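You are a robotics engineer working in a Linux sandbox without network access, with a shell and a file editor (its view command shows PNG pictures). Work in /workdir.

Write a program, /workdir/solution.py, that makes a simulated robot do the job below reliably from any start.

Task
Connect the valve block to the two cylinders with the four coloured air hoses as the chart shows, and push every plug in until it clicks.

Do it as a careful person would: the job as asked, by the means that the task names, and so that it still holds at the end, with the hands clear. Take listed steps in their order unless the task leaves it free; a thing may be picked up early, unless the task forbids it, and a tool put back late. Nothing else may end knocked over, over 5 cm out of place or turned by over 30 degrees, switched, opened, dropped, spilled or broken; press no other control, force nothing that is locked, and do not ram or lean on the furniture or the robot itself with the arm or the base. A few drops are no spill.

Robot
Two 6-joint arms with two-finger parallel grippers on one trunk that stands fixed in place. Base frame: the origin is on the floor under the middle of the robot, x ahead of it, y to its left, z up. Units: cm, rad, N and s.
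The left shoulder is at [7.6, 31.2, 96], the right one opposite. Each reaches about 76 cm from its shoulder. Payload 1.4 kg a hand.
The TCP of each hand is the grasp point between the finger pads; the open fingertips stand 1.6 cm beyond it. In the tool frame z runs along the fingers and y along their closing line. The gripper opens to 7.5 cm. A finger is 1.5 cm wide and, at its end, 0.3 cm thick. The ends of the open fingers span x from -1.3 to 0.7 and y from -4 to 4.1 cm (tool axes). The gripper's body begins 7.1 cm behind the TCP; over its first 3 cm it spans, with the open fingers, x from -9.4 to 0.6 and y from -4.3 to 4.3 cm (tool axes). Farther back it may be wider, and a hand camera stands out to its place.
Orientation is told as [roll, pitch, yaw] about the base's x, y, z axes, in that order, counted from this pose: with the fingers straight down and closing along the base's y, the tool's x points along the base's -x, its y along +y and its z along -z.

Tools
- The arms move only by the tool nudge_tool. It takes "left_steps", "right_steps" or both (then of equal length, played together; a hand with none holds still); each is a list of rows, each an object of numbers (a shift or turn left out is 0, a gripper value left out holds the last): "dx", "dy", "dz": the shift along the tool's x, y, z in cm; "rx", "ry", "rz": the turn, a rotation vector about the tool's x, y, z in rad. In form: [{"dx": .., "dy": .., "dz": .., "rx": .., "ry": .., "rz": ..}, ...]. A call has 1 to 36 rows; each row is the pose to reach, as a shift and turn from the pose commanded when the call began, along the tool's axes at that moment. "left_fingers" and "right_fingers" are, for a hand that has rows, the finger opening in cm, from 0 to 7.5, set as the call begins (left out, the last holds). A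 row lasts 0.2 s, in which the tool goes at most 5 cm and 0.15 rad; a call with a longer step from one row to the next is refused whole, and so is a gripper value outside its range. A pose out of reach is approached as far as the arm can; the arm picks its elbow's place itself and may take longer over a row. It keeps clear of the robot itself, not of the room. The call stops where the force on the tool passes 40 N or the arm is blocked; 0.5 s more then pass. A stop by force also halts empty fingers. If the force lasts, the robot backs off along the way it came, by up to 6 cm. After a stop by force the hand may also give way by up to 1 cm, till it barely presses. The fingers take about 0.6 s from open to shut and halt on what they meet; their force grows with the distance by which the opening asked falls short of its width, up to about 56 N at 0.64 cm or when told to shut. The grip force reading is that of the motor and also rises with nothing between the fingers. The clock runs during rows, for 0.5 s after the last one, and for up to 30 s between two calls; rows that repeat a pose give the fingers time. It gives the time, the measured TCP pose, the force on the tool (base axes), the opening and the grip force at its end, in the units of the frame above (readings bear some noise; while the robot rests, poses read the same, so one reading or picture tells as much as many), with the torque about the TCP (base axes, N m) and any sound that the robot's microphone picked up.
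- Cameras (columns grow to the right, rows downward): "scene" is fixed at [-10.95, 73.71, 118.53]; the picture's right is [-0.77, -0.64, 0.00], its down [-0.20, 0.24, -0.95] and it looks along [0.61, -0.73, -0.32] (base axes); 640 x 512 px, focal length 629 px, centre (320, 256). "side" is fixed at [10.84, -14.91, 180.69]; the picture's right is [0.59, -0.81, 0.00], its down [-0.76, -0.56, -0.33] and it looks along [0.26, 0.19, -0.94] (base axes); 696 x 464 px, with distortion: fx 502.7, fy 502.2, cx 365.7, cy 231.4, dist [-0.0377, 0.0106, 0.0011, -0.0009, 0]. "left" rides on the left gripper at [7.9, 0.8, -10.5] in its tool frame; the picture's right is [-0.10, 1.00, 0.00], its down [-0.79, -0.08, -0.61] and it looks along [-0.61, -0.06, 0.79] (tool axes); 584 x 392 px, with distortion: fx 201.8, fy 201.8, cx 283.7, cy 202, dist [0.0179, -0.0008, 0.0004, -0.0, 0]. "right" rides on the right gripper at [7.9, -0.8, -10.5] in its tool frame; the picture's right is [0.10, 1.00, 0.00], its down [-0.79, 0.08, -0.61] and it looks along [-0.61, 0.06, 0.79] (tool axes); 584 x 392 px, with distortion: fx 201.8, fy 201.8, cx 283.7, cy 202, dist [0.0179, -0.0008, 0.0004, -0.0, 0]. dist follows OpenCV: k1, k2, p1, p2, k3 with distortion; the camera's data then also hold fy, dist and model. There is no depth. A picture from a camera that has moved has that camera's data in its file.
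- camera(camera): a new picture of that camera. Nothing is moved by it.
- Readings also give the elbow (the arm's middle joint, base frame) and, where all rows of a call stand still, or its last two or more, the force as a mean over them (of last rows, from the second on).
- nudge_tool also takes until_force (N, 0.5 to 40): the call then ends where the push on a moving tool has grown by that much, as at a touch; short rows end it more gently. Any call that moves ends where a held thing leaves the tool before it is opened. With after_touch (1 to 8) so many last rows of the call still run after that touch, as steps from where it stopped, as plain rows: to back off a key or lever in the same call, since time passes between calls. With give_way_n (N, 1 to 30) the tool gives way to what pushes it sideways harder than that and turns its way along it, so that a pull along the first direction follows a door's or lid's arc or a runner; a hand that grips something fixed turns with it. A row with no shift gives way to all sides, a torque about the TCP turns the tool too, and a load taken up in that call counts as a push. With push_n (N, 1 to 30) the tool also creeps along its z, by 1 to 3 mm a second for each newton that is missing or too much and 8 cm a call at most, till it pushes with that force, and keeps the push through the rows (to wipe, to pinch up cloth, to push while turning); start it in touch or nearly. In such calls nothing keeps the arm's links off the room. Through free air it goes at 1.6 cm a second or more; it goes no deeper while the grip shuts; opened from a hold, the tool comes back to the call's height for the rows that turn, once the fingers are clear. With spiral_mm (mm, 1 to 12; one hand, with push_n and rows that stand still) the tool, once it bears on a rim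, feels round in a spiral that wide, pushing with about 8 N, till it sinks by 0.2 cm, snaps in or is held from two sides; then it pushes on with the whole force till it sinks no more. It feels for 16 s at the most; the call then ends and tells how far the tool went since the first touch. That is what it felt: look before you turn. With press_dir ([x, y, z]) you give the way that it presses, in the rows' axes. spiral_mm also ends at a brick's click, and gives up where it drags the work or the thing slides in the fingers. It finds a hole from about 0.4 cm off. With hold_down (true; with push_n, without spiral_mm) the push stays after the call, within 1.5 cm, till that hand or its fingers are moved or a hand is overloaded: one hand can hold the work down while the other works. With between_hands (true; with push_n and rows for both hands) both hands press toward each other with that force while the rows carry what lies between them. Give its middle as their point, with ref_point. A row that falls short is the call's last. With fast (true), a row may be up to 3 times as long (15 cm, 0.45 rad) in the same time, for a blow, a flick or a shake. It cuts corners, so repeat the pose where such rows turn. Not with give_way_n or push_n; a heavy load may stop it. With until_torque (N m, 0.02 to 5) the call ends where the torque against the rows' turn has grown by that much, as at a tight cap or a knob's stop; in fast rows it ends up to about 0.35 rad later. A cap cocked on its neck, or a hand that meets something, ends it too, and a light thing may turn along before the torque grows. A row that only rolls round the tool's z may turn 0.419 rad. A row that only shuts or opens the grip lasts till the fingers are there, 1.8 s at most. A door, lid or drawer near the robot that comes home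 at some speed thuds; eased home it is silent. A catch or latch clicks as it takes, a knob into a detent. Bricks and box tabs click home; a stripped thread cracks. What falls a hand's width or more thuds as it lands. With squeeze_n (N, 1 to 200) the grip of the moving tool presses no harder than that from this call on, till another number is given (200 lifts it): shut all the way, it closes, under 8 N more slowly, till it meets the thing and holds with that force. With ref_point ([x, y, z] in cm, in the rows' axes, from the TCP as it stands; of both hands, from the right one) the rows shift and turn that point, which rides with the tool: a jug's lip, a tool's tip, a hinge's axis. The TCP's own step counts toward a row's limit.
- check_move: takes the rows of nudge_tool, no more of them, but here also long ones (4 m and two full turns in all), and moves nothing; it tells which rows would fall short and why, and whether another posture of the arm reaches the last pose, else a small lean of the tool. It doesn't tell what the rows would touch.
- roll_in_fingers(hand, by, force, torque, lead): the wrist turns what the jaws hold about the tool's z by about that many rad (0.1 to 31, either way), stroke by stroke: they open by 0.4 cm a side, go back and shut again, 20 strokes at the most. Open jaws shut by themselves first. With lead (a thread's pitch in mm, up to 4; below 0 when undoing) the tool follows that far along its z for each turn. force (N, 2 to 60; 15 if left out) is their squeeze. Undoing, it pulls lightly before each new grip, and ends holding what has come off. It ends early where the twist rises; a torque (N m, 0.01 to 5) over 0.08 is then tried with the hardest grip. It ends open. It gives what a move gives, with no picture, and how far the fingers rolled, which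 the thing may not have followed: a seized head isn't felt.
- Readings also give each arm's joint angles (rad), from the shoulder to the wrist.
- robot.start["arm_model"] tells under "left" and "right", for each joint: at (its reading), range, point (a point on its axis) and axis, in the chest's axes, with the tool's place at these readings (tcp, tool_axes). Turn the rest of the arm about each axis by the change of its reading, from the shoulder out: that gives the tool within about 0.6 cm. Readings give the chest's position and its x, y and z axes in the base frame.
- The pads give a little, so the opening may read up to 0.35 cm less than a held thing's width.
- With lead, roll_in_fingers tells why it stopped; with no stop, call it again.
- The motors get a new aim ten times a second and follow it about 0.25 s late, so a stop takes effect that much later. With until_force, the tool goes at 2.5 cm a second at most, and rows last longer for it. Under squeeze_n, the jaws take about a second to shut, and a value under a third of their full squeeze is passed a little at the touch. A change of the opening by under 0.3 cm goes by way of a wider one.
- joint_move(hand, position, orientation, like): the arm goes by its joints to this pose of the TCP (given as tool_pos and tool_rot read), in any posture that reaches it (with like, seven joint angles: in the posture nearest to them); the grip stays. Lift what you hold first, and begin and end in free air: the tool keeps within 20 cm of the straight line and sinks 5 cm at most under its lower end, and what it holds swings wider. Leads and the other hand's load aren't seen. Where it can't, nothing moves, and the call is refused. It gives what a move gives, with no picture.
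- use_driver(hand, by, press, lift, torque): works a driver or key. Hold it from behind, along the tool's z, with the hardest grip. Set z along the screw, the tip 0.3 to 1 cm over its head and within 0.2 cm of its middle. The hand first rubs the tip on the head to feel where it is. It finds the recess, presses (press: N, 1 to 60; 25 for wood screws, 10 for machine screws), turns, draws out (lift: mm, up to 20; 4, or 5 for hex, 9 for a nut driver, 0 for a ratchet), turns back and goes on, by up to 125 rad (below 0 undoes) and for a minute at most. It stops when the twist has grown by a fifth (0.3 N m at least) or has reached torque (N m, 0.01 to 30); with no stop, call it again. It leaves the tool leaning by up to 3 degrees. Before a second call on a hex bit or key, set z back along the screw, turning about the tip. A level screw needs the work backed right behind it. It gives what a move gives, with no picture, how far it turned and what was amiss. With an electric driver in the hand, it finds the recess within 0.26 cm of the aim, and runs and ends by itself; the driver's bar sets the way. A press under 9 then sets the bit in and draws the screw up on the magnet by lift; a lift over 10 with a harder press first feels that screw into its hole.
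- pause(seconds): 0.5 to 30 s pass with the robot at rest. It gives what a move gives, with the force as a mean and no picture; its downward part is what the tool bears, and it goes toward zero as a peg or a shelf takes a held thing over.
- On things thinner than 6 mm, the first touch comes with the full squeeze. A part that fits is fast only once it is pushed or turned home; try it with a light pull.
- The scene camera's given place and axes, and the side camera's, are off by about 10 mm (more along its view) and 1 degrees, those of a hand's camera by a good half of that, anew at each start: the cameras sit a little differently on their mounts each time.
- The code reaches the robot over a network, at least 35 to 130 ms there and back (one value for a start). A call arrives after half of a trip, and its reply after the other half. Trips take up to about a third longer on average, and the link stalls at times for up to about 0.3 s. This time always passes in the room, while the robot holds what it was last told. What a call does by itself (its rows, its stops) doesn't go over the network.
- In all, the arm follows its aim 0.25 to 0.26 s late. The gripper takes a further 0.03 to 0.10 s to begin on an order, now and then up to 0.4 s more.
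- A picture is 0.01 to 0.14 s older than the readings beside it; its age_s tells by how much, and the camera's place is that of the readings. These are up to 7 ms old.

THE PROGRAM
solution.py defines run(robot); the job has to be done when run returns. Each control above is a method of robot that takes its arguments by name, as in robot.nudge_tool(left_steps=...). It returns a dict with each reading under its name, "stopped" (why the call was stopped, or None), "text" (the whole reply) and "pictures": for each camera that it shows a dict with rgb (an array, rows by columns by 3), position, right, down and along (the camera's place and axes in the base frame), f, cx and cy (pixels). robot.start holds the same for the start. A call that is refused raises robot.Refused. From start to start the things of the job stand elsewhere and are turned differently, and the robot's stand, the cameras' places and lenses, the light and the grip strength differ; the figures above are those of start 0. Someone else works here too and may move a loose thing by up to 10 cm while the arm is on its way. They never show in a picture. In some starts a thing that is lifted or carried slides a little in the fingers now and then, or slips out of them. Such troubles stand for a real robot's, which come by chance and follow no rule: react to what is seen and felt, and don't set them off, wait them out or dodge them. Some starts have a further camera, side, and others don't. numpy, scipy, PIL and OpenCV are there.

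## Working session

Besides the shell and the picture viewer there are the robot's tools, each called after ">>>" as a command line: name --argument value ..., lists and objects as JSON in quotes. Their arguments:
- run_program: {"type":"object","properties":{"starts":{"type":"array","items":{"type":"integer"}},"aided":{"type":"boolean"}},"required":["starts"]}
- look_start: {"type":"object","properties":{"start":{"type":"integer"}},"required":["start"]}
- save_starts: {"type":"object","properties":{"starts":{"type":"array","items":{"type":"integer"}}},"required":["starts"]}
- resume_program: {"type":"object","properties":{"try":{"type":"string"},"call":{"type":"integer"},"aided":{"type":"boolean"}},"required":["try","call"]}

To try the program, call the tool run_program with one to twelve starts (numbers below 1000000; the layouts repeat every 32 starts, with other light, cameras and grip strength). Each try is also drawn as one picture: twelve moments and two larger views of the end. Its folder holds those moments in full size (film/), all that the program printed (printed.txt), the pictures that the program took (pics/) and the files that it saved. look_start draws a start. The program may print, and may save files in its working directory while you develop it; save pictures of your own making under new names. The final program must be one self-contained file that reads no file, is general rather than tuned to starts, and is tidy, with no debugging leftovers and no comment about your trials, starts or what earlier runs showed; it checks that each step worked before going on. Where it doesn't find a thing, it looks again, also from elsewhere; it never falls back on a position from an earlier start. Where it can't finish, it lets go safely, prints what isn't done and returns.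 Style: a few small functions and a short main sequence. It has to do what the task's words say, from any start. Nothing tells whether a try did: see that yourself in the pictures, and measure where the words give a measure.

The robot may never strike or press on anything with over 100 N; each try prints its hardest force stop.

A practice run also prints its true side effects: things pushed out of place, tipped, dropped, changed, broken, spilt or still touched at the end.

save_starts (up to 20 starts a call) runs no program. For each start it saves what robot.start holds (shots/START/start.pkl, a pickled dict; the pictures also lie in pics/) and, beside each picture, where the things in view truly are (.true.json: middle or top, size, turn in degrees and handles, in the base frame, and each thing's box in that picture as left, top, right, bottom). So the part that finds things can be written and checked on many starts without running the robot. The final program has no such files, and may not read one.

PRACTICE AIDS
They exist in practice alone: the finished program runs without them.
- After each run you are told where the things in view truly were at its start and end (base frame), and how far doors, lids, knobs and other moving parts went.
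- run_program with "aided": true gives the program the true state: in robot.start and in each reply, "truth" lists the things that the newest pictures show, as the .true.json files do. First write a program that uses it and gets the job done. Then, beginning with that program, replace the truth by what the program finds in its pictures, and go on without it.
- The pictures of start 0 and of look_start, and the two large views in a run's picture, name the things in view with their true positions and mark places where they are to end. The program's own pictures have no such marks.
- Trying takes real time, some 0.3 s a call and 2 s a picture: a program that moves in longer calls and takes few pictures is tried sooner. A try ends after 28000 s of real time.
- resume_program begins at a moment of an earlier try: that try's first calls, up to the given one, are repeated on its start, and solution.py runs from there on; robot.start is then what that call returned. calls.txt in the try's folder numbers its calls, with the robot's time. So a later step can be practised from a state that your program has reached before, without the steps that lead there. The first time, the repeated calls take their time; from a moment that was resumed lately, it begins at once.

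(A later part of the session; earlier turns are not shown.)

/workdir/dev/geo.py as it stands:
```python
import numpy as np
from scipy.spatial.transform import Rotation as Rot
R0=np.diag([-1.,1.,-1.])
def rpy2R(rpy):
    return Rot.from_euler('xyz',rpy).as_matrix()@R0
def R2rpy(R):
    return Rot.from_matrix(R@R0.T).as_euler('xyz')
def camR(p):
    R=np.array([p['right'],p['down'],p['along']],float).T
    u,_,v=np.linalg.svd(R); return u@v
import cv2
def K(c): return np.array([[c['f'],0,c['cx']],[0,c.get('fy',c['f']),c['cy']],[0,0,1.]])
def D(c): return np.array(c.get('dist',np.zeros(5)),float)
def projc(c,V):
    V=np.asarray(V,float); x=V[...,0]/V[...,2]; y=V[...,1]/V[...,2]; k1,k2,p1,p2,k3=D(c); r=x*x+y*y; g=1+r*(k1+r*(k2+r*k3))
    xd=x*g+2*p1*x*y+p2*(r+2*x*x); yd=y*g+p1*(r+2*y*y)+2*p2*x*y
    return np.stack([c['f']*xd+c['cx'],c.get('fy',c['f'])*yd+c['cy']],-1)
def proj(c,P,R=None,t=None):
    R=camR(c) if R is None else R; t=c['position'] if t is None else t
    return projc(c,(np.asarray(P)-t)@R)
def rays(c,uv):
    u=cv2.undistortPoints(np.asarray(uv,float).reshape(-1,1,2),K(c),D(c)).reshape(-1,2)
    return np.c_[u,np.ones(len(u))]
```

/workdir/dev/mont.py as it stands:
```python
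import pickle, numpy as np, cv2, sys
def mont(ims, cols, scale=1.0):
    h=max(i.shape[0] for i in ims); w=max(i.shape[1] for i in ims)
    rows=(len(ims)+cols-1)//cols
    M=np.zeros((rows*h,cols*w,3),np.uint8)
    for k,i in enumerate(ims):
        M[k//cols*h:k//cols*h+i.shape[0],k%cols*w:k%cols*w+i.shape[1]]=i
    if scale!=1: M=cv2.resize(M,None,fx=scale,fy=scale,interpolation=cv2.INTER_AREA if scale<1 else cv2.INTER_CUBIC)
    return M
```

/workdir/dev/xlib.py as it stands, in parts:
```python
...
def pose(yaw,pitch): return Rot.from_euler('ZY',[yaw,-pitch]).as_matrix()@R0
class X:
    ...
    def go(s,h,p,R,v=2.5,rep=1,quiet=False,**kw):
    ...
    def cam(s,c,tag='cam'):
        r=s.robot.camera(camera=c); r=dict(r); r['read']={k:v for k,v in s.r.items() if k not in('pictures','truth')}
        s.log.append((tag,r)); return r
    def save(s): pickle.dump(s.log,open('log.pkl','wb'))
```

```bash
cd /workdir; python3 - <<'E'
import pickle, numpy as np, cv2, sys
sys.path.insert(0,'/workdir/dev')
from mont import mont
from geo import *
from scipy.optimize import least_squares
np.set_printoptions(precision=3,suppress=True,linewidth=200)
L=pickle.load(open('runs/003_start0/log.pkl','rb'))
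C=[r['pictures']['left'] for t,r in L if t=='cam' and 'left' in r['pictures']]
obs,x=pickle.load(open('dev/out/ba0.pkl','rb'))
def res(x):
    a,b,cc,x0,y0,yaw,z=x[6:13]
    ys=np.array([1.5*a+b+cc,1.5*a+b,1.5*a,.5*a,-.5*a,-1.5*a,-1.5*a-b,-1.5*a-b-cc])
    P=np.c_[x0-ys*np.sin(yaw),y0+ys*np.cos(yaw),np.full(8,z)]; r=[]
    for i,o in obs.items():
        c=C[i]; R=camR(c); t=c['position']+R@x[:3]; R=R@Rot.from_rotvec(x[3:6]).as_matrix()
        for k,uv in o.items(): r+=list(proj(c,P[k],R,t)-uv)
    return np.r_[r,x[:3]/0.7,x[3:6]/0.05]
s=least_squares(res,np.r_[x[:6],4.2,6.7,5.6,47,2,0,78.5]); x=s.x; print(x,np.std(s.fun))
ims=[]
k=40
Y,Z=np.meshgrid(np.arange(22,-22,-1/k),np.arange(9,-1,-1/k))
for i in (3,4,5,6):
    c=C[i]; R=camR(c); t=c['position']+R@x[:3]; R=R@Rot.from_rotvec(x[3:6]).as_matrix()
    P=np.stack([x[9]-Y*np.sin(x[11]),x[10]+Y*np.cos(x[11]),74+Z],-1)
    uv=proj(c,P,R,t).astype(np.float32)
    im=cv2.remap(c['rgb'][:,:,::-1].copy(),uv[...,0],uv[...,1],cv2.INTER_CUBIC)
    for y in range(-22,23): 
        for z in range(0,9): cv2.circle(im,((22-y)*k,(9-z)*k),2 if y%5==0 else 1,(0,0,255),-1)
    ims.append(im)
cv2.imwrite('dev/out/z.png',mont(ims[1:],1))
E
```

```text
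[-0.062 -0.183  0.029 -0.004 -0.007  0.088  4.199  6.905  5.519 47.052  2.181 -0.002 78.851] 0.7471464469818134
```

View /workdir/dev/out/z.png

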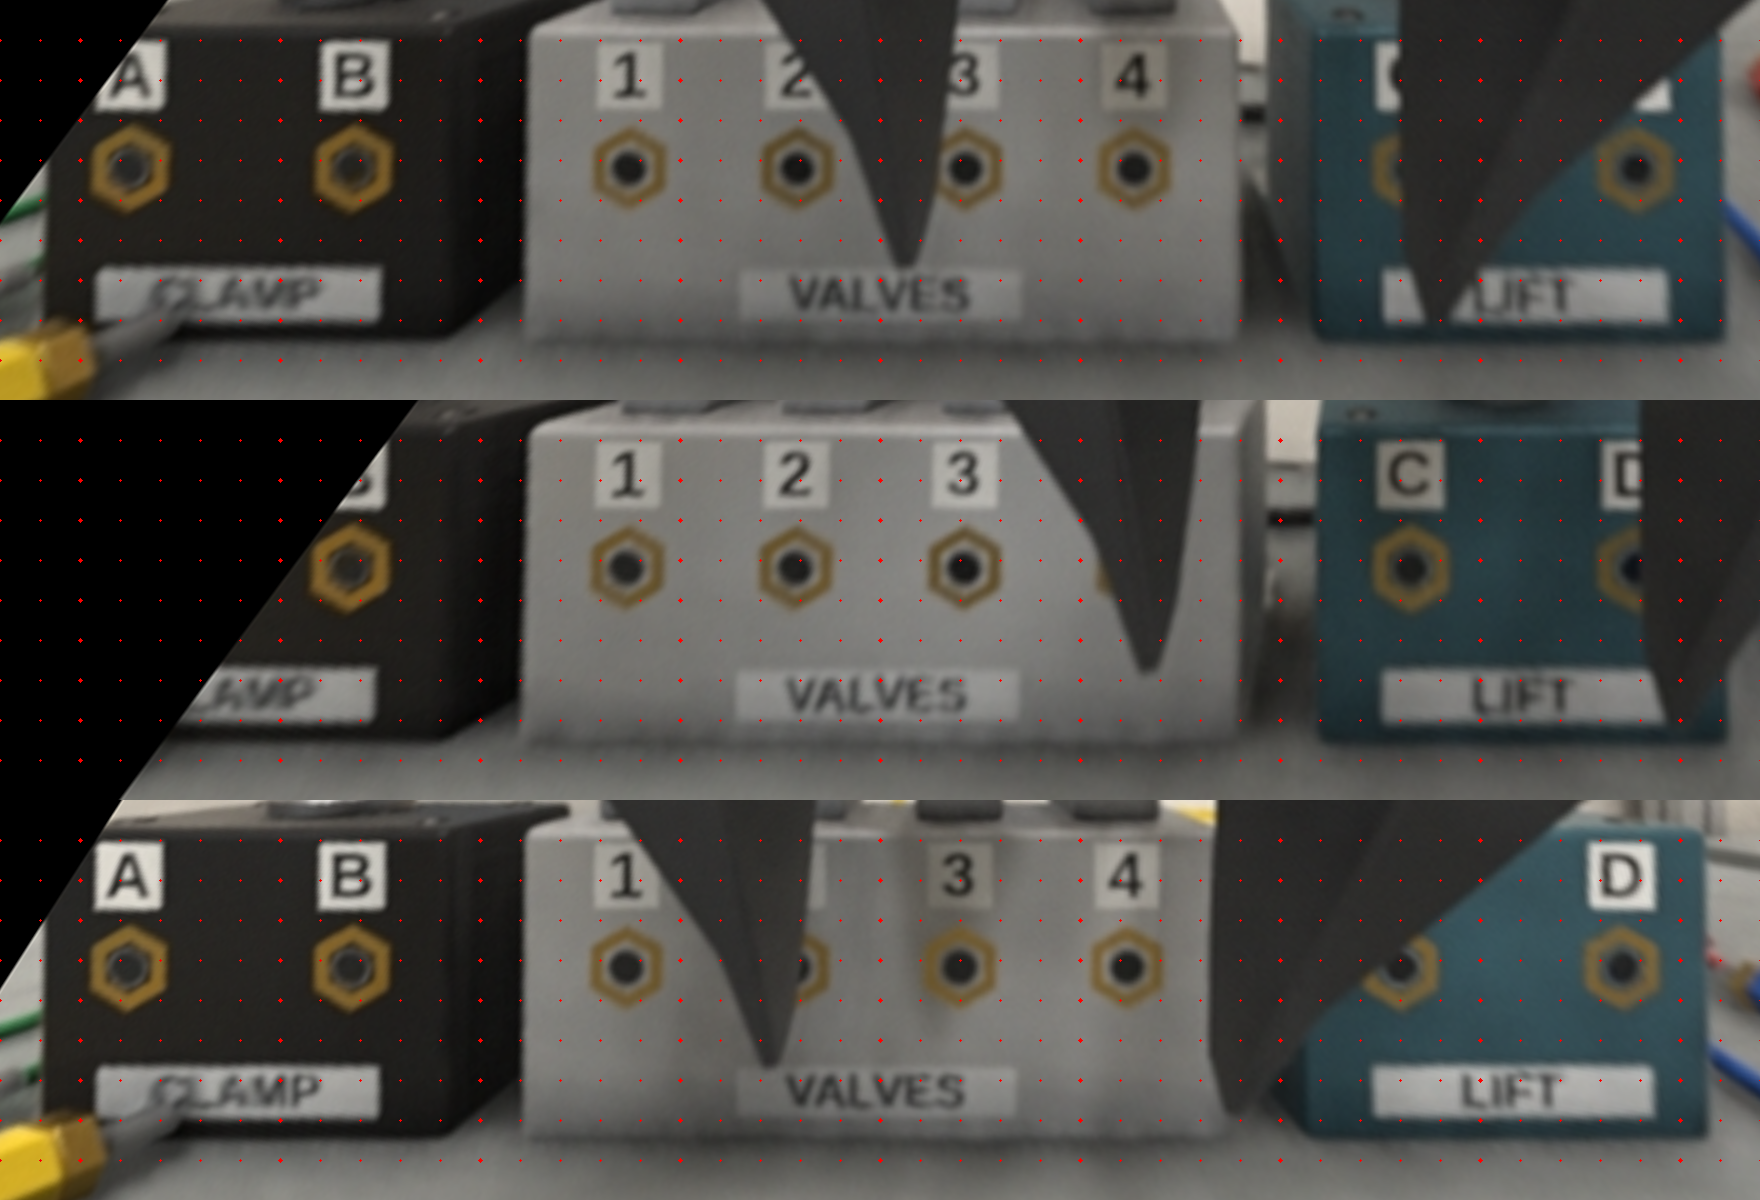

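```bash
cd /workdir
cat > solution.py <<'E'
import sys; sys.path.insert(0,'/workdir/dev')
from xlib import *
def run(robot):
    x=X(robot); rng=np.random.default_rng(1)
    for h,s in (('left',1),('right',-1)):
        x.go(h,[28,s*40,102],pose(0,0),rep=1,v=4,quiet=True)
    for h,s in (('left',1),('right',-1)):
        x.go(h,[33,s*25,100],pose(0,0.3),v=4,quiet=True)
        x.go(h,[38,s*12,92],pose(0,0.0),v=4,quiet=True); x.cam(h,'open')
        x.go(h,[38,s*12,92],pose(0,-0.3),v=4,quiet=True); x.cam(h,'open')
        x.go(h,[38,s*12,92],pose(0,-0.3),v=4,quiet=True,**{h+'_fingers':3.5}); robot.pause(seconds=0.5); x.cam(h,'mid')
        x.go(h,[38,s*12,92],pose(0,-0.3),v=4,quiet=True,**{h+'_fingers':0}); robot.pause(seconds=0.5); x.cam(h,'shut')
        P=[(36,8,92,0,.4),(36,0,90,0,.3),(38,-6,86,0,.5),(38,4,84,0,.55),(38,12,84,0,.5),(38,20,84,0,.6),(38,20,86,-.5,.3),(38,28,86,-.6,.5),(38,36,88,-.9,.5),(45,42,88,-1.1,.6),(40,42,92,-.4,.6),
           (34,30,96,0,.2),(34,20,96,.4,.2),(36,10,90,.5,.5),(36,0,88,.4,.6),(37,0,86,-.4,.6),(37,-6,86,-.6,.5),(38,6,90,-.3,0),(40,14,90,0,0),(38,14,86,0,.8),(38,4,84,0,.55),(38,12,84,0,.5),(38,4,84,0,.55),(36,8,92,0,.4)]
        for a,b,c,yaw,pi in P:
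            x.go(h,[a,s*b,c],pose(s*yaw,pi),v=3,quiet=True); x.cam(h)
        x.go(h,[33,s*25,100],pose(0,0.3),v=4,quiet=True)
        x.go(h,[28,s*42,102],pose(0,0),v=4)
    x.save()
E
```

```text
(no output)
```

>>> run_program --starts '[0,1,4,11,24,26]' --aided true

```text
start 0: the program ran to its end; ended at 107 s after 124 calls; force stops 0; side effects: none; picture: runs/005_start0/film.png
truly, at the start (base frame, cm): red air hose middle [50.4, -31.4, 74.4]; red plug middle [63.1, -32.9, 74.9], turned -5.0 degrees; red plug middle [59.5, -38.0, 74.9], turned -41.0 degrees; yellow air hose middle [34.7, 27.3, 74.4]; yellow plug middle [47.0, 27.3, 74.9], turned 42.0 degrees; yellow plug middle [45.3, 21.3, 74.9], turned -10.0 degrees; blue air hose middle [44.1, -23.3, 74.4]; blue plug middle [56.4, -22.7, 74.9], turned -14.0 degrees; blue plug middle [55.1, -28.8, 74.9], turned -48.0 degrees; green air hose middle [52.7, 30.5, 74.4]; green plug middle [62.1, 35.4, 74.9], turned 57.0 degrees; green plug middle [65.4, 30.2, 74.9], turned 13.0 degrees
truly, at the end (base frame, cm): red air hose middle [50.4, -31.4, 74.4]; red plug middle [63.1, -32.9, 74.9], turned -5.0 degrees; red plug middle [59.5, -38.0, 74.9], turned -41.0 degrees; yellow air hose middle [34.7, 27.3, 74.4]; yellow plug middle [47.0, 27.3, 74.9], turned 42.0 degrees; yellow plug middle [45.3, 21.3, 74.9], turned -10.0 degrees; blue air hose middle [44.1, -23.3, 74.4]; blue plug middle [56.4, -22.7, 74.9], turned -14.0 degrees; blue plug middle [55.1, -28.8, 74.9], turned -48.0 degrees; green air hose middle [52.7, 30.5, 74.4]; green plug middle [62.1, 35.4, 74.9], turned 57.0 degrees; green plug middle [65.4, 30.2, 74.9], turned 13.0 degrees
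go left [ 28  42 102] [28.06, 41.74, 101.87] [-0.009, -0.012, -0.005] [-1.3, -1.3, -0.8] 0.0 None 54.8 
go right [ 28 -42 102] [27.96, -41.95, 102.11] [0.007, -0.007, -0.003] [-3.6, 2.0, -3.7] 0.0 None 107.1

start 1: the program ran to its end; ended at 108 s after 124 calls; force stops 0; side effects: none; picture: runs/005_start1/film.png
truly, at the start (base frame, cm): red air hose middle [43.2, -38.6, 74.4]; red plug middle [55.3, -40.3, 74.9], turned -22.0 degrees; red plug middle [53.0, -46.0, 74.9], turned -22.0 degrees; yellow air hose middle [36.2, 22.4, 74.4]; yellow plug middle [45.4, 30.6, 74.9], turned 27.0 degrees; yellow plug middle [48.2, 25.0, 74.9], turned 30.0 degrees; blue air hose middle [34.2, -27.9, 74.4]; blue plug middle [44.6, -21.3, 74.9], turned 17.0 degrees; blue plug middle [46.4, -27.2, 74.9], turned 20.0 degrees; green air hose middle [49.0, 42.6, 74.4]; green plug middle [61.1, 40.4, 74.9], turned -25.0 degrees; green plug middle [58.4, 34.8, 74.9], turned -24.0 degrees
truly, at the end (base frame, cm): red air hose middle [43.2, -38.6, 74.4]; red plug middle [55.3, -40.3, 74.9], turned -22.0 degrees; red plug middle [53.0, -46.0, 74.9], turned -22.0 degrees; yellow air hose middle [36.2, 22.4, 74.4]; yellow plug middle [45.4, 30.6, 74.9], turned 27.0 degrees; yellow plug middle [48.2, 25.0, 74.9], turned 30.0 degrees; blue air hose middle [34.2, -27.9, 74.4]; blue plug middle [44.6, -21.3, 74.9], turned 17.0 degrees; blue plug middle [46.4, -27.2, 74.9], turned 20.0 degrees; green air hose middle [49.0, 42.6, 74.4]; green plug middle [61.1, 40.4, 74.9], turned -25.0 degrees; green plug middle [58.4, 34.8, 74.9], turned -24.0 degrees
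go left [ 28  42 102] [28.06, 41.96, 102.1] [-0.003, -0.01, -0.003] [1.4, -0.5, 1.0] 0.0 None 56.1 
go right [ 28 -42 102] [28.0, -41.96, 102.04] [0.009, -0.002, -0.005] [-2.3, 1.8, -2.4] 0.0 None 108.4

start 4: the program ran to its end; ended at 104 s after 124 calls; force stops 0; side effects: none; picture: runs/005_start4/film.png
truly, at the start (base frame, cm): red air hose middle [56.4, -38.9, 74.4]; red plug middle [64.4, -29.6, 74.9], turned 35.0 degrees; red plug middle [67.9, -34.7, 74.9], turned 35.0 degrees; yellow air hose middle [47.1, 27.3, 74.4]; yellow plug middle [58.1, 32.5, 74.9], turned 11.0 degrees; yellow plug middle [59.3, 26.4, 74.9], turned 11.0 degrees; blue air hose middle [35.9, -26.2, 74.4]; blue plug middle [46.9, -20.6, 74.9], turned 11.0 degrees; blue plug middle [48.2, -26.7, 74.9], turned 15.0 degrees; green air hose middle [34.3, 39.4, 74.4]; green plug middle [45.9, 43.2, 74.9], turned 3.0 degrees; green plug middle [46.3, 37.0, 74.9], turned 5.0 degrees
truly, at the end (base frame, cm): red air hose middle [56.4, -38.9, 74.4]; red plug middle [64.4, -29.6, 74.9], turned 35.0 degrees; red plug middle [67.9, -34.7, 74.9], turned 35.0 degrees; yellow air hose middle [47.1, 27.3, 74.4]; yellow plug middle [58.1, 32.5, 74.9], turned 11.0 degrees; yellow plug middle [59.3, 26.4, 74.9], turned 11.0 degrees; blue air hose middle [35.9, -26.2, 74.4]; blue plug middle [46.9, -20.6, 74.9], turned 11.0 degrees; blue plug middle [48.2, -26.7, 74.9], turned 15.0 degrees; green air hose middle [34.3, 39.4, 74.4]; green plug middle [45.9, 43.2, 74.9], turned 3.0 degrees; green plug middle [46.3, 37.0, 74.9], turned 5.0 degrees
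go left [ 28  42 102] [28.09, 42.09, 102.03] [-0.011, -0.009, 0.003] [-3.1, -2.3, -2.4] 0.01 None 54.1 
go right [ 28 -42 102] [27.97, -42.18, 101.95] [0.005, -0.012, -0.002] [-3.2, 2.1, -2.7] 0.01 None 104.2

start 11: the program ran to its end; ended at 109 s after 124 calls; force stops 0; side effects: none; picture: runs/005_start11/film.png
truly, at the start (base frame, cm): red air hose middle [52.4, -30.6, 74.4]; red plug middle [63.1, -24.4, 74.9], turned 16.0 degrees; red plug middle [64.7, -30.4, 74.9], turned 16.0 degrees; yellow air hose middle [33.9, 33.0, 74.4]; yellow plug middle [44.5, 39.1, 74.9], turned 16.0 degrees; yellow plug middle [46.1, 33.2, 74.9], turned 18.0 degrees; blue air hose middle [41.4, -17.0, 74.4]; blue plug middle [53.6, -16.3, 74.9], turned -12.0 degrees; blue plug middle [52.4, -22.3, 74.9], turned -9.0 degrees; green air hose middle [57.8, 44.4, 74.4]; green plug middle [70.0, 42.4, 74.9], turned -24.0 degrees; green plug middle [67.5, 36.7, 74.9], turned -23.0 degrees
truly, at the end (base frame, cm): red air hose middle [52.4, -30.6, 74.4]; red plug middle [63.1, -24.4, 74.9], turned 16.0 degrees; red plug middle [64.7, -30.4, 74.9], turned 16.0 degrees; yellow air hose middle [33.9, 33.0, 74.4]; yellow plug middle [44.5, 39.1, 74.9], turned 16.0 degrees; yellow plug middle [46.1, 33.2, 74.9], turned 18.0 degrees; blue air hose middle [41.4, -17.0, 74.4]; blue plug middle [53.6, -16.3, 74.9], turned -12.0 degrees; blue plug middle [52.4, -22.3, 74.9], turned -9.0 degrees; green air hose middle [57.8, 44.4, 74.4]; green plug middle [70.0, 42.4, 74.9], turned -24.0 degrees; green plug middle [67.5, 36.7, 74.9], turned -23.0 degrees
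go left [ 28  42 102] [27.96, 41.84, 102.06] [-0.002, -0.011, 0.003] [-0.9, -1.5, -0.2] 0.03 None 55.3 
go right [ 28 -42 102] [27.55, -41.95, 102.34] [0.003, -0.005, 0.002] [-2.3, 2.3, -2.1] 0.0 None 108.5

start 24: the program ran to its end; ended at 105 s after 124 calls; force stops 0; side effects: none; picture: runs/005_start24/film.png
truly, at the start (base frame, cm): red air hose middle [52.4, -40.8, 74.4]; red plug middle [64.6, -40.2, 74.9], turned -11.0 degrees; red plug middle [63.4, -46.3, 74.9], turned -11.0 degrees; yellow air hose middle [32.9, 12.1, 74.4]; yellow plug middle [44.2, 17.1, 74.9], turned 9.0 degrees; yellow plug middle [45.2, 11.0, 74.9], turned 12.0 degrees; blue air hose middle [33.0, -31.0, 74.4]; blue plug middle [43.7, -24.9, 74.9], turned 14.0 degrees; blue plug middle [45.3, -30.9, 74.9], turned 17.0 degrees; green air hose middle [43.4, 39.5, 74.4]; green plug middle [55.7, 39.9, 74.9], turned -13.0 degrees; green plug middle [54.4, 33.9, 74.9], turned -11.0 degrees
truly, at the end (base frame, cm): red air hose middle [52.4, -40.8, 74.4]; red plug middle [64.6, -40.2, 74.9], turned -11.0 degrees; red plug middle [63.4, -46.3, 74.9], turned -11.0 degrees; yellow air hose middle [32.9, 12.1, 74.4]; yellow plug middle [44.2, 17.1, 74.9], turned 9.0 degrees; yellow plug middle [45.2, 11.0, 74.9], turned 12.0 degrees; blue air hose middle [33.0, -31.0, 74.4]; blue plug middle [43.7, -24.9, 74.9], turned 14.0 degrees; blue plug middle [45.3, -30.9, 74.9], turned 17.0 degrees; green air hose middle [43.4, 39.5, 74.4]; green plug middle [55.7, 39.9, 74.9], turned -13.0 degrees; green plug middle [54.4, 33.9, 74.9], turned -11.0 degrees
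go left [ 28  42 102] [27.85, 41.88, 102.2] [-0.007, -0.005, -0.002] [-2.6, -2.1, -2.8] 0.0 None 53.5 
go right [ 28 -42 102] [28.04, -41.73, 102.23] [0.005, -0.009, 0.0] [-2.5, 1.9, -2.7] 0.0 None 104.8

start 26: the program ran to its end; ended at 108 s after 124 calls; force stops 0; side effects: none; picture: runs/005_start26/film.png
truly, at the start (base frame, cm): red air hose middle [46.6, -54.5, 74.4]; red plug middle [56.6, -47.5, 74.9], turned 21.0 degrees; red plug middle [58.8, -53.3, 74.9], turned 21.0 degrees; yellow air hose middle [57.4, 19.2, 74.4]; yellow plug middle [69.6, 19.3, 74.9], turned -14.0 degrees; yellow plug middle [68.1, 13.3, 74.9], turned -12.0 degrees; blue air hose middle [44.1, -41.4, 74.4]; blue plug middle [54.9, -35.7, 74.9], turned 12.0 degrees; blue plug middle [56.3, -41.7, 74.9], turned 16.0 degrees; green air hose middle [45.5, 33.3, 74.4]; green plug middle [57.7, 32.0, 74.9], turned -21.0 degrees; green plug middle [55.6, 26.2, 74.9], turned -19.0 degrees
truly, at the end (base frame, cm): red air hose middle [46.6, -54.5, 74.4]; red plug middle [56.6, -47.5, 74.9], turned 21.0 degrees; red plug middle [58.8, -53.3, 74.9], turned 21.0 degrees; yellow air hose middle [57.4, 19.2, 74.4]; yellow plug middle [69.6, 19.3, 74.9], turned -14.0 degrees; yellow plug middle [68.1, 13.3, 74.9], turned -12.0 degrees; blue air hose middle [44.1, -41.4, 74.4]; blue plug middle [54.9, -35.7, 74.9], turned 12.0 degrees; blue plug middle [56.3, -41.7, 74.9], turned 16.0 degrees; green air hose middle [45.5, 33.3, 74.4]; green plug middle [57.7, 32.0, 74.9], turned -21.0 degrees; green plug middle [55.6, 26.2, 74.9], turned -19.0 degrees
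go left [ 28  42 102] [27.97, 41.69, 102.1] [-0.004, -0.007, -0.002] [-3.5, -2.9, -3.3] 0.0 None 54.9 
go right [ 28 -42 102] [27.94, -41.93, 102.18] [0.005, -0.014, -0.004] [1.3, 0.2, 1.5] 0.0 None 107.6
```

```bash
cd /workdir; cat > dev/blk.py <<'E'
import cv2, numpy as np
from scipy.optimize import least_squares
from scipy.spatial.transform import Rotation
TABLE=74.0
PORT_Z=4.3
PORTS={'A':18.8,'B':13.2,'1':6.3,'2':2.1,'3':-2.1,'4':-6.3,'C':-13.2,'D':-18.8}
BODIES=(('CLAMP',16,5.0,(.27,.27,.27)),('VALVES',0,8.9,(1.,1.,1.)),('LIFT',-16,5.0,(.33,.58,.64)))
def frame(pos=(0,0,0),turn=(0,0,0)):
    T=np.eye(4); T[:3,:3]=Rotation.from_rotvec(turn).as_matrix(); T[:3,3]=pos; return T
def inv(T):
    I=np.eye(4); I[:3,:3]=T[:3,:3].T; I[:3,3]=-T[:3,3]@T[:3,:3]; return I
def apply(T,P): return np.asarray(P,float)@T[:3,:3].T+T[:3,3]
def gap(A,B):
    D=inv(A)@B; return np.r_[D[:3,3],Rotation.from_matrix(D[:3,:3]).as_rotvec()]
def shift(x): return frame(x[:3],x[3:6])
class Picture:
    def __init__(s,p):
        s.K=np.array([[p['f'],0,p['cx']],[0,p.get('fy',p['f']),p['cy']],[0,0,1.]]); s.dist=np.array(p.get('dist',np.zeros(5)),float)
        rgb=p['rgb'].astype(np.float32); g=rgb.mean(2)
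        plain=(np.ptp(rgb,axis=2)<0.3*g)&(g>np.percentile(g,40))
        s.rgb=rgb/np.median(rgb[plain],axis=0)
        u,_,v=np.linalg.svd(np.array([p['right'],p['down'],p['along']],float).T)
        s.read=np.eye(4); s.read[:3,:3]=u@v; s.read[:3,3]=p['position']
    def pixels(s,V):
        z=np.maximum(V[...,2],1e-3); x=V[...,0]/z; y=V[...,1]/z; k1,k2,p1,p2,k3=s.dist; r=np.minimum(x*x+y*y,6); g=1+r*(k1+r*(k2+r*k3))
        return np.stack([s.K[0,0]*(x*g+2*p1*x*y+p2*(r+2*x*x))+s.K[0,2],s.K[1,1]*(y*g+p1*(r+2*y*y)+2*p2*x*y)+s.K[1,2]],-1)
    def rays(s,uv):
        u=cv2.undistortPoints(np.asarray(uv,float).reshape(-1,1,2),s.K,s.dist).reshape(-1,2)
        return np.c_[u,np.ones(len(u))]
    def sample(s,V,img=None):
        uv=s.pixels(V).astype(np.float32)
        return cv2.remap(s.rgb if img is None else img,uv[...,0],uv[...,1],cv2.INTER_LINEAR)
FACE_Y,FACE_Z=(22.,-22.),(8.5,-1.)
def draw_face(k):
    n=40; im=np.full((round(9.5*n),44*n,3),0.85,np.float32)
    def px(y,z): return int(round((22-y)*n-.5)),int(round((8.5-z)*n-.5))
    def box(y,z,w,h,c): cv2.rectangle(im,px(y+w/2,z+h/2),px(y-w/2,z-h/2),c,-1)
    def text(t,y,z,w,h):
        g=np.zeros((120,100*len(t)),np.uint8); cv2.putText(g,t,(10,100),cv2.FONT_HERSHEY_SIMPLEX,3,255,12)
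        a,b,c,d=cv2.boundingRect(g); g=cv2.resize(g[b:b+d,a:a+c],(round(w*n),round(h*n)),interpolation=cv2.INTER_AREA)/255
        u,v=px(y+w/2,z+h/2); im[v:v+g.shape[0],u:u+g.shape[1]]*=1-0.8*g[...,None]
    for name,y,half,c in BODIES:
        box(y,3.9,2*half,7.8,c); box(y,PORT_Z-3.15,7,1.35,(1.25,)*3); text(name,y,PORT_Z-3.15,{'LIFT':2.5,'CLAMP':4.2,'VALVES':4.5}[name],0.85)
    for name,y in PORTS.items():
        box(y,PORT_Z+2.3,1.7,1.7,(1.3,)*3); text(name,y,PORT_Z+2.3,0.75 if name.isdigit() else 1.0,1.1)
        cv2.fillPoly(im,[np.array([px(y+1.1*np.sin(a),PORT_Z+1.1*np.cos(a)) for a in np.arange(6)*np.pi/3])],(1.0,.78,.36))
        cv2.circle(im,px(y,PORT_Z),round(.6*n),(1.,)*3 if name.isdigit() else (.6,)*3,-1); cv2.circle(im,px(y,PORT_Z),round(.42*n),(.22,)*3,-1)
    return cv2.resize(im,(44*k,round(9.5*k)),interpolation=cv2.INTER_AREA)
def face_grid(k,margin_y=0,margin_z=0):
    y=22+margin_y-(np.arange(round((44+2*margin_y)*k))+.5)/k; z=8.5+margin_z-(np.arange(round((9.5+2*margin_z)*k))+.5)/k
    Y,Z=np.meshgrid(y,z); return np.stack([0*Y,Y,Z],-1)
def search_block(pic,cam):
    """coarse search: returns (score, block pose in camera)"""
    k=2; tpl=cv2.GaussianBlur(draw_face(k),(0,0),0.5); G=face_grid(k,20,12); img=cv2.GaussianBlur(pic.rgb,(0,0),1.3); best=[]
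    for x in np.arange(41,66,1.5):
        for yaw in np.radians(np.arange(-20,21,5)):
            for roll in np.radians((-6,-3,0,3,6)):
                T=inv(cam)@frame((x,0,TABLE),(roll,0,yaw))
                m=cv2.matchTemplate(pic.sample(apply(T,G),img),tpl,cv2.TM_CCOEFF_NORMED); _,v,_,(a,b)=cv2.minMaxLoc(m)
                best.append((v,T@frame((0,20-a/k,12-b/k))))
    return max(best,key=lambda b:b[0])
K=10
FACE=cv2.GaussianBlur(draw_face(K),(0,0),0.8)
MARKS=[(y,PORT_Z,1.2,1.2) for y in PORTS.values()]+[(y,PORT_Z+2.3,1.1,1.1) for y in PORTS.values()]+[(y+d,PORT_Z-3.2,1.3,0.9) for _,y,_,_ in BODIES for d in (-2.8,0,2.8)]
def match_marks(pic,T,reach,least=0.6):
    n=round(reach*K); flat=pic.sample(apply(T,face_grid(K,n/K,n/K))); P=[];Q=[];S=[];I=[]
    for i,(y,z,w,h) in enumerate(MARKS):
        a,b,c,d=(round(v*K) for v in (22-y-w,22-y+w,8.5-z-h,8.5-z+h))
        m=cv2.matchTemplate(flat[c:d+2*n,a:b+2*n],FACE[c:d,a:b],cv2.TM_CCOEFF_NORMED); _,v,_,(u,r)=cv2.minMaxLoc(m)
        if v>least and 0<u<2*n and 0<r<2*n:
            du=.5*(m[r,u-1]-m[r,u+1])/(m[r,u-1]-2*v+m[r,u+1]-1e-9); dr=.5*(m[r-1,u]-m[r+1,u])/(m[r-1,u]-2*v+m[r+1,u]-1e-9)
            P.append((0,y,z)); Q.append((0,y-(u+du-n)/K,z-(r+dr-n)/K)); S.append(v); I.append(i)
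    return np.reshape(P,(-1,3)),pic.pixels(apply(T,np.reshape(Q,(-1,3)))),np.array(S),np.array(I)
def track_block(pic,T0,sig=(1.5,0.06),reaches=(1.6,0.7,0.4)):
    T=T0; x=np.zeros(6); C0=inv(T0); sig=np.repeat(sig,3)
    for reach in reaches:
        P,uv,S,I=match_marks(pic,T,reach)
        if len(P)<4: return None
        sc=0.4+reach*0.5
        def res(x):
            e=(pic.pixels(apply(inv(C0@shift(x)),P))-uv)/sc; n=np.linalg.norm(e,axis=1,keepdims=True)+1e-9
            return np.r_[(e*np.sqrt(np.log1p(n*n))/n).ravel()*1.5,x/sig]
        x=least_squares(res,x,x_scale=sig,method='lm').x; T=inv(C0@shift(x))
    e=pic.pixels(apply(T,P))-uv; ok=np.linalg.norm(e,axis=1)<1.3
    return T,P[ok],uv[ok],I[ok],e[ok],S[ok]
E
cat > dev/t1.py <<'E'
import sys,pickle,time; sys.path.insert(0,'/workdir/dev')
from blk import *
np.set_printoptions(precision=2,suppress=True,linewidth=200)
out={}
for s in (0,1,4,11,24,26):
    L=pickle.load(open(f'/workdir/runs/005_start{s}/log.pkl','rb'))
    for h in ('left','right'):
        C=[r for t,r in L if t=='cam' and h in r['pictures']]
        p=Picture(C[0]['pictures'][h]); t=time.time(); v,T=search_block(p,p.read); t=time.time()-t
        r=track_block(p,T,(3,0.15)); B=p.read@r[0]
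        print(s,h,round(v,2),round(t,1),B[:3,3],np.degrees(Rotation.from_matrix(B[:3,:3]).as_rotvec()),len(r[1]),r[4].std())
        # constant error in camera frame as first guess
        Bw=frame((B[0,3],B[1,3],TABLE),(0,0,Rotation.from_matrix(B[:3,:3]).as_rotvec()[2]))
        obs=[]; E=inv(p.read)@Bw@inv(r[0]); E[:3,3]=0; Bw=p.read@E@r[0]
        for c in C:
            p=Picture(c['pictures'][h]); T0=inv(p.read@E)@Bw; r=track_block(p,T0,(2,0.08),(2.0,1.2,0.7,0.4))
            if r is None or len(r[1])<7: print('x',end=' '); continue
            print(len(r[1]),end=' '); obs.append(dict(read=c['read'],cam=p.read,T=r[0],P=r[1],uv=r[2],I=r[3],e=r[4],S=r[5],K=p.K,dist=p.dist,idx=[i for i,(t,q) in enumerate(L) if q is c][0]))
        print(); out[s,h]=dict(obs=obs,model=L[0][1]['arm_model'][h],start={k:v for k,v in L[0][1].items() if k!='pictures'})
pickle.dump(out,open('/workdir/dev/out/cal.pkl','wb'))
E
python3 dev/t1.py
```

```text
0 left 0.73 2.5 [47.01  1.49 74.97] [-4.24  0.72  2.31] 25 0.16833126337602708
25 24 25 23 24 23 21 x x x x x 19 18 25 22 16 18 24 25 23 24 24 25 
0 right 0.72 2.1 [50.16  4.48 75.15] [ 1.88 -3.13 -2.2 ] 25 0.18740767215859544
25 23 23 23 23 24 17 x x x x x 18 17 25 23 20 18 22 25 23 23 23 25 
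1 left 0.78 2.5 [48.63 -0.34 73.45] [-0.35  2.4   2.24] 25 0.16597036075265675
25 24 24 24 24 23 23 22 x x x 24 19 18 25 25 17 21 24 25 24 24 24 25 
1 right 0.76 2.5 [48.46 -3.29 72.44] [ 0.64  1.13 -4.24] 25 0.156751066589835
25 23 25 22 24 25 21 21 x x x 25 25 21 24 21 17 17 24 25 23 24 23 25 
4 left 0.75 2.5 [47.81  1.97 74.44] [-3.21 -0.02  0.39] 25 0.16921965202216516
25 24 25 23 24 23 22 23 x x x 25 20 21 25 20 17 20 25 25 23 24 23 24 
4 right 0.73 2.3 [48.35  4.06 76.27] [ 4.65 -0.89 -5.02] 25 0.1568025548727099
25 23 24 23 24 23 9 x x x x 7 18 18 24 23 19 20 24 25 23 24 23 25 
11 left 0.69 2.7 [48.1   7.68 74.26] [ 0.73 -0.62 -3.33] 25 0.16707443889194323
25 24 24 23 23 24 22 22 14 x 23 24 23 23 25 17 16 22 23 25 24 23 24 25 
11 right 0.69 2.0 [48.89 10.15 76.23] [ 4.37 -2.44 -1.01] 25 0.16020316389878103
25 25 23 23 21 18 22 x x x x 7 16 14 20 22 21 21 23 21 23 20 23 25 
24 left 0.76 2.5 [44.66 -1.64 72.06] [-0.89  5.78  0.05] 25 0.14876226922798805
25 25 24 24 24 18 22 21 x x x x 18 18 25 24 15 19 23 21 25 24 25 25 
24 right 0.75 2.3 [48.68  1.2  76.59] [ 3.86 -4.03  1.5 ] 25 0.14914711842976563
25 24 23 23 25 20 x 7 x x x 8 19 17 25 23 16 19 22 24 23 23 23 24 
26 left 0.75 2.1 [ 48.3  -12.48  73.31] [ 0.25 -0.89 -2.86] 25 0.17344512832686956
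25 24 23 24 19 16 24 20 x x x x 13 12 18 24 22 20 18 18 24 19 25 25 
26 right 0.73 2.2 [ 46.66 -12.91  73.52] [ 0.35  1.39 -3.75] 24 0.11546385060646767
24 24 17 23 23 23 19 22 18 x 24 25 25 24 25 15 9 20 20 25 23 23 23 24 
```

```bash
cd /workdir; cat > dev/t2.py <<'E'
import sys,pickle,time; sys.path.insert(0,'/workdir/dev')
from blk import *
np.set_printoptions(precision=2,suppress=True,linewidth=220)
D=pickle.load(open('/workdir/dev/out/cal.pkl','rb'))
J=[0,1,3,4,5,6]
def fk(m,q):
    T=frame((0,0,96)); ax=[];pt=[]
    for j,a in zip(J,q):
        p=np.array(m['point'][j]); w=np.array(m['axis'][j]); w/=np.linalg.norm(w)
        ax.append(T[:3,:3]@w); pt.append(apply(T,p))
        T=T@frame(p)@frame(turn=w*(a-m['at'][j]))@frame(-p)
    E=np.eye(4); u,_,v=np.linalg.svd(np.array(m['tool_axes']).T); E[:3,:3]=u@v; E[:3,3]=m['tcp']
    return T@E,np.array(ax),np.array(pt)
def prep(s,h):
    d=D[s,h]; O=[]
    st=d['start']
    for o in d['obs']:
        if len(o['P'])<14: continue
        q=np.array(o['read'][h+'_joint angles'])[J]; T,ax,pt=fk(d['model'],q)
        o['q']=q; o['tool']=T; o['ax']=ax; o['pt']=pt
        p=Picture.__new__(Picture); p.K=o['K']; p.dist=o['dist']; o['pic']=p; O.append(o)
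    M=np.mean([gap(o['tool'],o['cam']) for o in O],0)
    return O,shift(M)
if __name__=='__main__':
  for mode in ('cam','cam+joints','cam+joints+sag','cam+joints+sag+tcp'):
    print(mode)
    for s in (0,1,4,11,24,26):
        A=[prep(s,h) for h in ('left','right')]
        def poses(x):
            B=frame((x[0],x[1],TABLE),(0,0,x[2])); out=[]
            for k,(O,M) in enumerate(A):
                y=x[3+k*21:24+k*21]
                for o in O:
                    dq=np.zeros(6)
                    if 'joints' in mode: dq=dq+y[6:12]
                    if 'sag' in mode:
                        arm=np.cross(o['pt'][4]*.6+o['tool'][:3,3]*.4-o['pt'],[0,0,-1.]); tq=(arm*o['ax']).sum(1)/30; dq=dq+y[12:18]*tq
                    W=np.eye(4)
                    for j in range(6): W=W@frame(o['pt'][j])@frame(turn=o['ax'][j]*dq[j])@frame(-o['pt'][j])
                    C=W@o['cam']
                    if 'tcp' in mode: C=C@inv(M)@frame(turn=y[18:21])@M
                    out.append((o,inv(C@shift(y[:6]))@B))
            return out
        sig=np.r_[30,30,1,np.tile(np.r_[[.5]*3,[.01 if 'joints' in mode else .1]*3,[.04]*6,[.02]*6,[.05]*3],2)]
        x0=np.zeros(45); x0[0]=48
        def res(x): return np.r_[np.concatenate([(o['pic'].pixels(apply(T,o['P']))-o['uv']).ravel()/np.sqrt(len(o['P'])) for o,T in poses(x)]),(x-x0)/sig]
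        x=x0.copy()
        for it in range(5):
            r=res(x); Jm=np.array([(res(x+np.eye(45)[i]*sig[i]*1e-3)-r)/1e-3 for i in range(45)]).T; x=x-np.linalg.lstsq(Jm,r,rcond=None)[0]*sig
        e=np.array([gap(inv(T),inv(o['T'])) for o,T in poses(x)])
        print(s,'rms px %.2f'%np.sqrt((res(x)[:-45]**2).sum()/len(e)),'blk',x[:2],'%.1f'%np.degrees(x[2]),'pose res',e[:,:3].std(0),np.degrees(e[:,3:].std(0)))
        if mode!='cam':
          for k in (0,1):
            y=x[3+k*21:24+k*21]; print('    ',y[:3],np.degrees(y[3:6]),'|',np.degrees(y[6:12]),'|',np.degrees(y[12:18]) if 'sag' in mode else '',np.degrees(y[18:]) if 'tcp' in mode else '')
E
python3 dev/t2.py
```

```text
cam
0 rms px 4.24 blk [47.68  3.2 ] 0.9 pose res [0.25 0.78 0.31] [1.67 0.57 0.64]
1 rms px 2.80 blk [47.86 -1.9 ] 0.8 pose res [0.29 0.57 0.31] [1.12 0.45 0.77]
4 rms px 3.60 blk [47.6  2.9] -0.4 pose res [0.18 0.2  0.2 ] [0.83 0.31 0.48]
11 rms px 3.88 blk [47.85  8.39] 0.3 pose res [0.24 0.48 0.32] [1.05 0.46 0.62]
24 rms px 5.78 blk [47.37 -0.31] 2.1 pose res [0.44 2.13 0.78] [4.62 0.86 1.25]
26 rms px 2.04 blk [ 47.75 -12.78] -1.2 pose res [0.26 0.8  0.36] [1.58 0.4  0.63]
cam+joints
0 rms px 1.09 blk [46.8   2.78] -0.8 pose res [0.1  0.14 0.07] [0.31 0.15 0.16]
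     [0.06 0.02 0.57] [-0.2  -0.19  0.04] | [ 1.58  0.    0.93  0.72  3.09 -2.49] |  
     [-0.04  0.01 -1.3 ] [ 0.02  0.18 -0.02] | [-0.98  0.26  0.6   2.76 -1.12 -2.08] |  
1 rms px 0.92 blk [48.52 -2.64] -0.8 pose res [0.11 0.14 0.11] [0.3  0.2  0.19]
     [-0.7  -0.15 -0.74] [ 0.11 -0.45  0.05] | [ 1.45  0.77 -0.52 -2.1   1.17 -1.89] |  
     [ 0.35  0.82 -1.08] [-0.46  0.33 -0.17] | [-0.51 -0.12  0.27 -1.27 -0.15 -3.93] |  
4 rms px 1.03 blk [46.78  2.98] -0.2 pose res [0.16 0.12 0.13] [0.25 0.31 0.26]
     [-0.44  0.31 -0.41] [-0.28  0.08  0.28] | [ 0.66  0.47  0.45  1.35  1.62 -0.57] |  
     [ 0.4  -0.02  0.72] [-0.28  0.16 -0.44] | [ 0.03  0.47  0.29  2.22  0.92 -5.14] |  
11 rms px 0.87 blk [47.25  6.99] -1.1 pose res [0.1  0.12 0.08] [0.27 0.19 0.22]
     [-0.25  0.18 -0.25] [ 0.14 -0.14 -0.3 ] | [ 1.27  0.66 -0.11  0.34  0.5   3.54] |  
     [ 0.17  0.39 -0.8 ] [ 0.02 -0.02 -0.19] | [-1.31  1.34  0.    3.19  1.38 -1.42] |  
24 rms px 1.15 blk [47.19 -4.65] -4.1 pose res [0.12 0.12 0.1 ] [0.26 0.14 0.15]
     [0.17 0.87 0.78] [-0.77  0.14  0.17] | [ 4.53  0.15 -0.52 -3.3   3.48 -0.99] |  
     [ 0.05 -0.45 -0.21] [ 0.03 -0.16  0.  ] | [-3.59  0.68  0.65  4.76  0.69  1.67] |  
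26 rms px 0.90 blk [ 48.04 -11.39] 0.8 pose res [0.12 0.11 0.08] [0.24 0.22 0.23]
     [-0.35  0.31 -1.55] [-0.48  0.15  0.01] | [-1.29  0.52 -0.21  1.52 -0.77  2.59] |  
     [-0.06  0.7   0.4 ] [-0.34  0.27 -0.07] | [ 0.93  0.28  0.2  -1.51 -0.41 -3.56] |  
cam+joints+sag
0 rms px 0.97 blk [46.59  2.87] -0.7 pose res [0.09 0.14 0.08] [0.3  0.13 0.11]
     [ 0.03 -0.05  0.6 ] [-0.13 -0.1   0.12] | [ 1.72 -1.45  1.75  0.38  3.19 -2.42] | [-0.    0.65  0.   -0.27 -0.16 -0.1 ] 
     [-0.   -0.09 -1.2 ] [ 0.1   0.07 -0.11] | [-0.68 -1.05  0.91  2.35 -1.04 -2.06] | [0.   0.57 0.33 0.42 0.19 0.02] 
1 rms px 0.85 blk [48.37 -2.49] -0.7 pose res [0.1  0.13 0.11] [0.24 0.2  0.14]
     [-0.69 -0.27 -0.69] [ 0.14 -0.38  0.1 ] | [ 1.54 -0.65  0.34 -2.36  1.28 -1.82] | [-0.    0.65 -0.21  0.31 -0.01  0.01] 
     [ 0.37  0.73 -0.99] [-0.41  0.27 -0.23] | [-0.23 -0.99  0.57 -1.4  -0.12 -3.9 ] | [-0.    0.39 -0.03  0.6   0.33 -0.01] 
4 rms px 0.94 blk [46.6   2.79] -0.4 pose res [0.16 0.11 0.13] [0.22 0.32 0.21]
     [-0.45  0.23 -0.34] [-0.23  0.12  0.32] | [ 1.01 -0.22  0.68  1.24  1.65 -0.53] | [ 0.    0.32 -0.04  0.5   0.   -0.01] 
     [ 0.43 -0.08  0.71] [-0.25  0.07 -0.5 ] | [ 0.05 -0.83  1.46  1.91  0.98 -5.03] | [-0.    0.58 -0.39 -0.23 -0.24 -0.07] 
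11 rms px 0.80 blk [47.11  6.94] -1.2 pose res [0.08 0.11 0.09] [0.23 0.16 0.13]
     [-0.26  0.09 -0.18] [ 0.13 -0.09 -0.27] | [ 1.48 -0.27  0.07  0.23  0.55  3.55] | [ 0.    0.44  0.2   0.08  0.35 -0.07] 
     [ 0.19  0.31 -0.72] [ 0.09 -0.15 -0.28] | [-1.17  0.09  0.59  2.77  1.44 -1.35] | [-0.    0.53  0.08  0.48  0.16  0.04] 
24 rms px 1.02 blk [47.07 -4.25] -3.8 pose res [0.11 0.14 0.09] [0.28 0.15 0.12]
     [0.21 0.78 0.78] [-0.77  0.21  0.2 ] | [ 4.45 -1.6   0.79 -3.72  3.66 -0.92] | [-0.    0.8  -0.27 -0.25  0.06 -0.03] 
     [ 0.09 -0.47 -0.14] [ 0.11 -0.22 -0.06] | [-3.14  0.74  0.21  4.73  0.62  1.71] | [-0.   -0.08  0.31  0.55  0.08 -0.05] 
26 rms px 0.83 blk [ 47.94 -11.39] 0.8 pose res [0.1  0.11 0.09] [0.21 0.21 0.14]
     [-0.36  0.22 -1.43] [-0.46  0.23  0.09] | [-1.1  -0.68 -0.13  1.04 -0.65  2.6 ] | [0.   0.53 0.52 0.8  0.27 0.1 ] 
     [-0.01  0.61  0.44] [-0.33  0.24 -0.11] | [ 0.99 -0.62  0.57 -1.61 -0.36 -3.54] | [ 0.    0.46 -0.07  0.19  0.01  0.01] 
cam+joints+sag+tcp
0 rms px 0.97 blk [46.64  2.89] -0.7 pose res [0.09 0.15 0.08] [0.33 0.13 0.11]
     [ 0.1  -0.04  0.58] [ 0.   -0.01  0.05] | [ 1.64 -1.41  1.66  0.39  3.18 -0.97] | [ 0.    0.65  0.03 -0.3  -0.13 -0.11] [ 0.04 -0.2   1.62]
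     [-0.06 -0.09 -1.2 ] [ 0.04  0.01 -0.04] | [-0.74 -1.01  0.86  2.29 -1.06 -0.88] | [-0.    0.56  0.36  0.41  0.2   0.02] [ 0.02  0.12 -1.34]
1 rms px 0.84 blk [48.44 -2.48] -0.6 pose res [0.09 0.14 0.11] [0.28 0.19 0.13]
     [-0.62 -0.28 -0.69] [ 0.09 -0.23  0.06] | [ 1.44 -0.58  0.26 -2.39  1.26 -0.16] | [-0.    0.64 -0.19  0.29  0.01  0.01] [0.08 0.09 1.87]
     [ 0.26  0.73 -1.  ] [-0.23  0.15 -0.09] | [-0.33 -0.95  0.45 -1.44 -0.15 -1.47] | [-0.    0.39  0.02  0.57  0.39 -0.02] [-0.   -0.26 -2.75]
4 rms px 0.93 blk [46.66  2.83] -0.3 pose res [0.13 0.1  0.12] [0.21 0.26 0.2 ]
     [-0.37  0.24 -0.35] [-0.08 -0.12  0.04] | [ 0.87 -0.3   0.71  1.18  1.59  0.28] | [ 0.    0.34 -0.02  0.47  0.07 -0.02] [-0.45 -0.26  0.95]
     [ 0.22 -0.06  0.67] [ 0.    0.14 -0.12] | [-0.04 -0.8   1.39  1.81  0.92 -1.84] | [-0.    0.59 -0.35 -0.27 -0.13 -0.08] [ 0.35 -0.4  -3.6 ]
11 rms px 0.80 blk [47.1   7.03] -1.2 pose res [0.08 0.12 0.1 ] [0.23 0.17 0.13]
     [-0.35  0.09 -0.18] [-0.02 -0.06 -0.07] | [ 1.49 -0.3   0.1   0.26  0.62  1.76] | [ 0.    0.47  0.18  0.12  0.31 -0.06] [ 0.2   0.21 -2.01]
     [ 0.12  0.3  -0.73] [-0.08  0.05 -0.04] | [-1.16 -0.    0.71  2.54  1.33 -0.51] | [0.   0.54 0.1  0.54 0.17 0.05] [ 0.49  0.24 -0.99]
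24 rms px 1.02 blk [47.05 -4.28] -3.8 pose res [0.1  0.16 0.09] [0.34 0.13 0.13]
     [0.27 0.82 0.76] [-0.28  0.07  0.03] | [ 4.48 -1.65  0.76 -3.73  3.66 -0.35] | [-0.    0.81 -0.23 -0.28  0.13 -0.05] [-0.21 -0.71  0.66]
     [ 0.11 -0.47 -0.14] [ 0.14 -0.    0.03] | [-3.15  0.64  0.33  4.69  0.57  0.78] | [-0.   -0.06  0.28  0.57  0.07 -0.04] [ 0.31 -0.07  1.05]
26 rms px 0.82 blk [ 47.92 -11.33] 0.9 pose res [0.09 0.12 0.09] [0.24 0.18 0.13]
     [-0.38  0.26 -1.44] [-0.1  -0.06 -0.03] | [-1.09 -0.87  0.08  0.98 -0.67  1.4 ] | [0.   0.55 0.52 0.78 0.31 0.08] [-0.38 -0.56 -1.41]
     [-0.12  0.61  0.42] [-0.19  0.03 -0.07] | [ 1.05 -0.63  0.51 -1.6  -0.37 -1.4 ] | [ 0.    0.48 -0.03  0.17  0.03  0.01] [-0.16 -0.19 -2.36]
```

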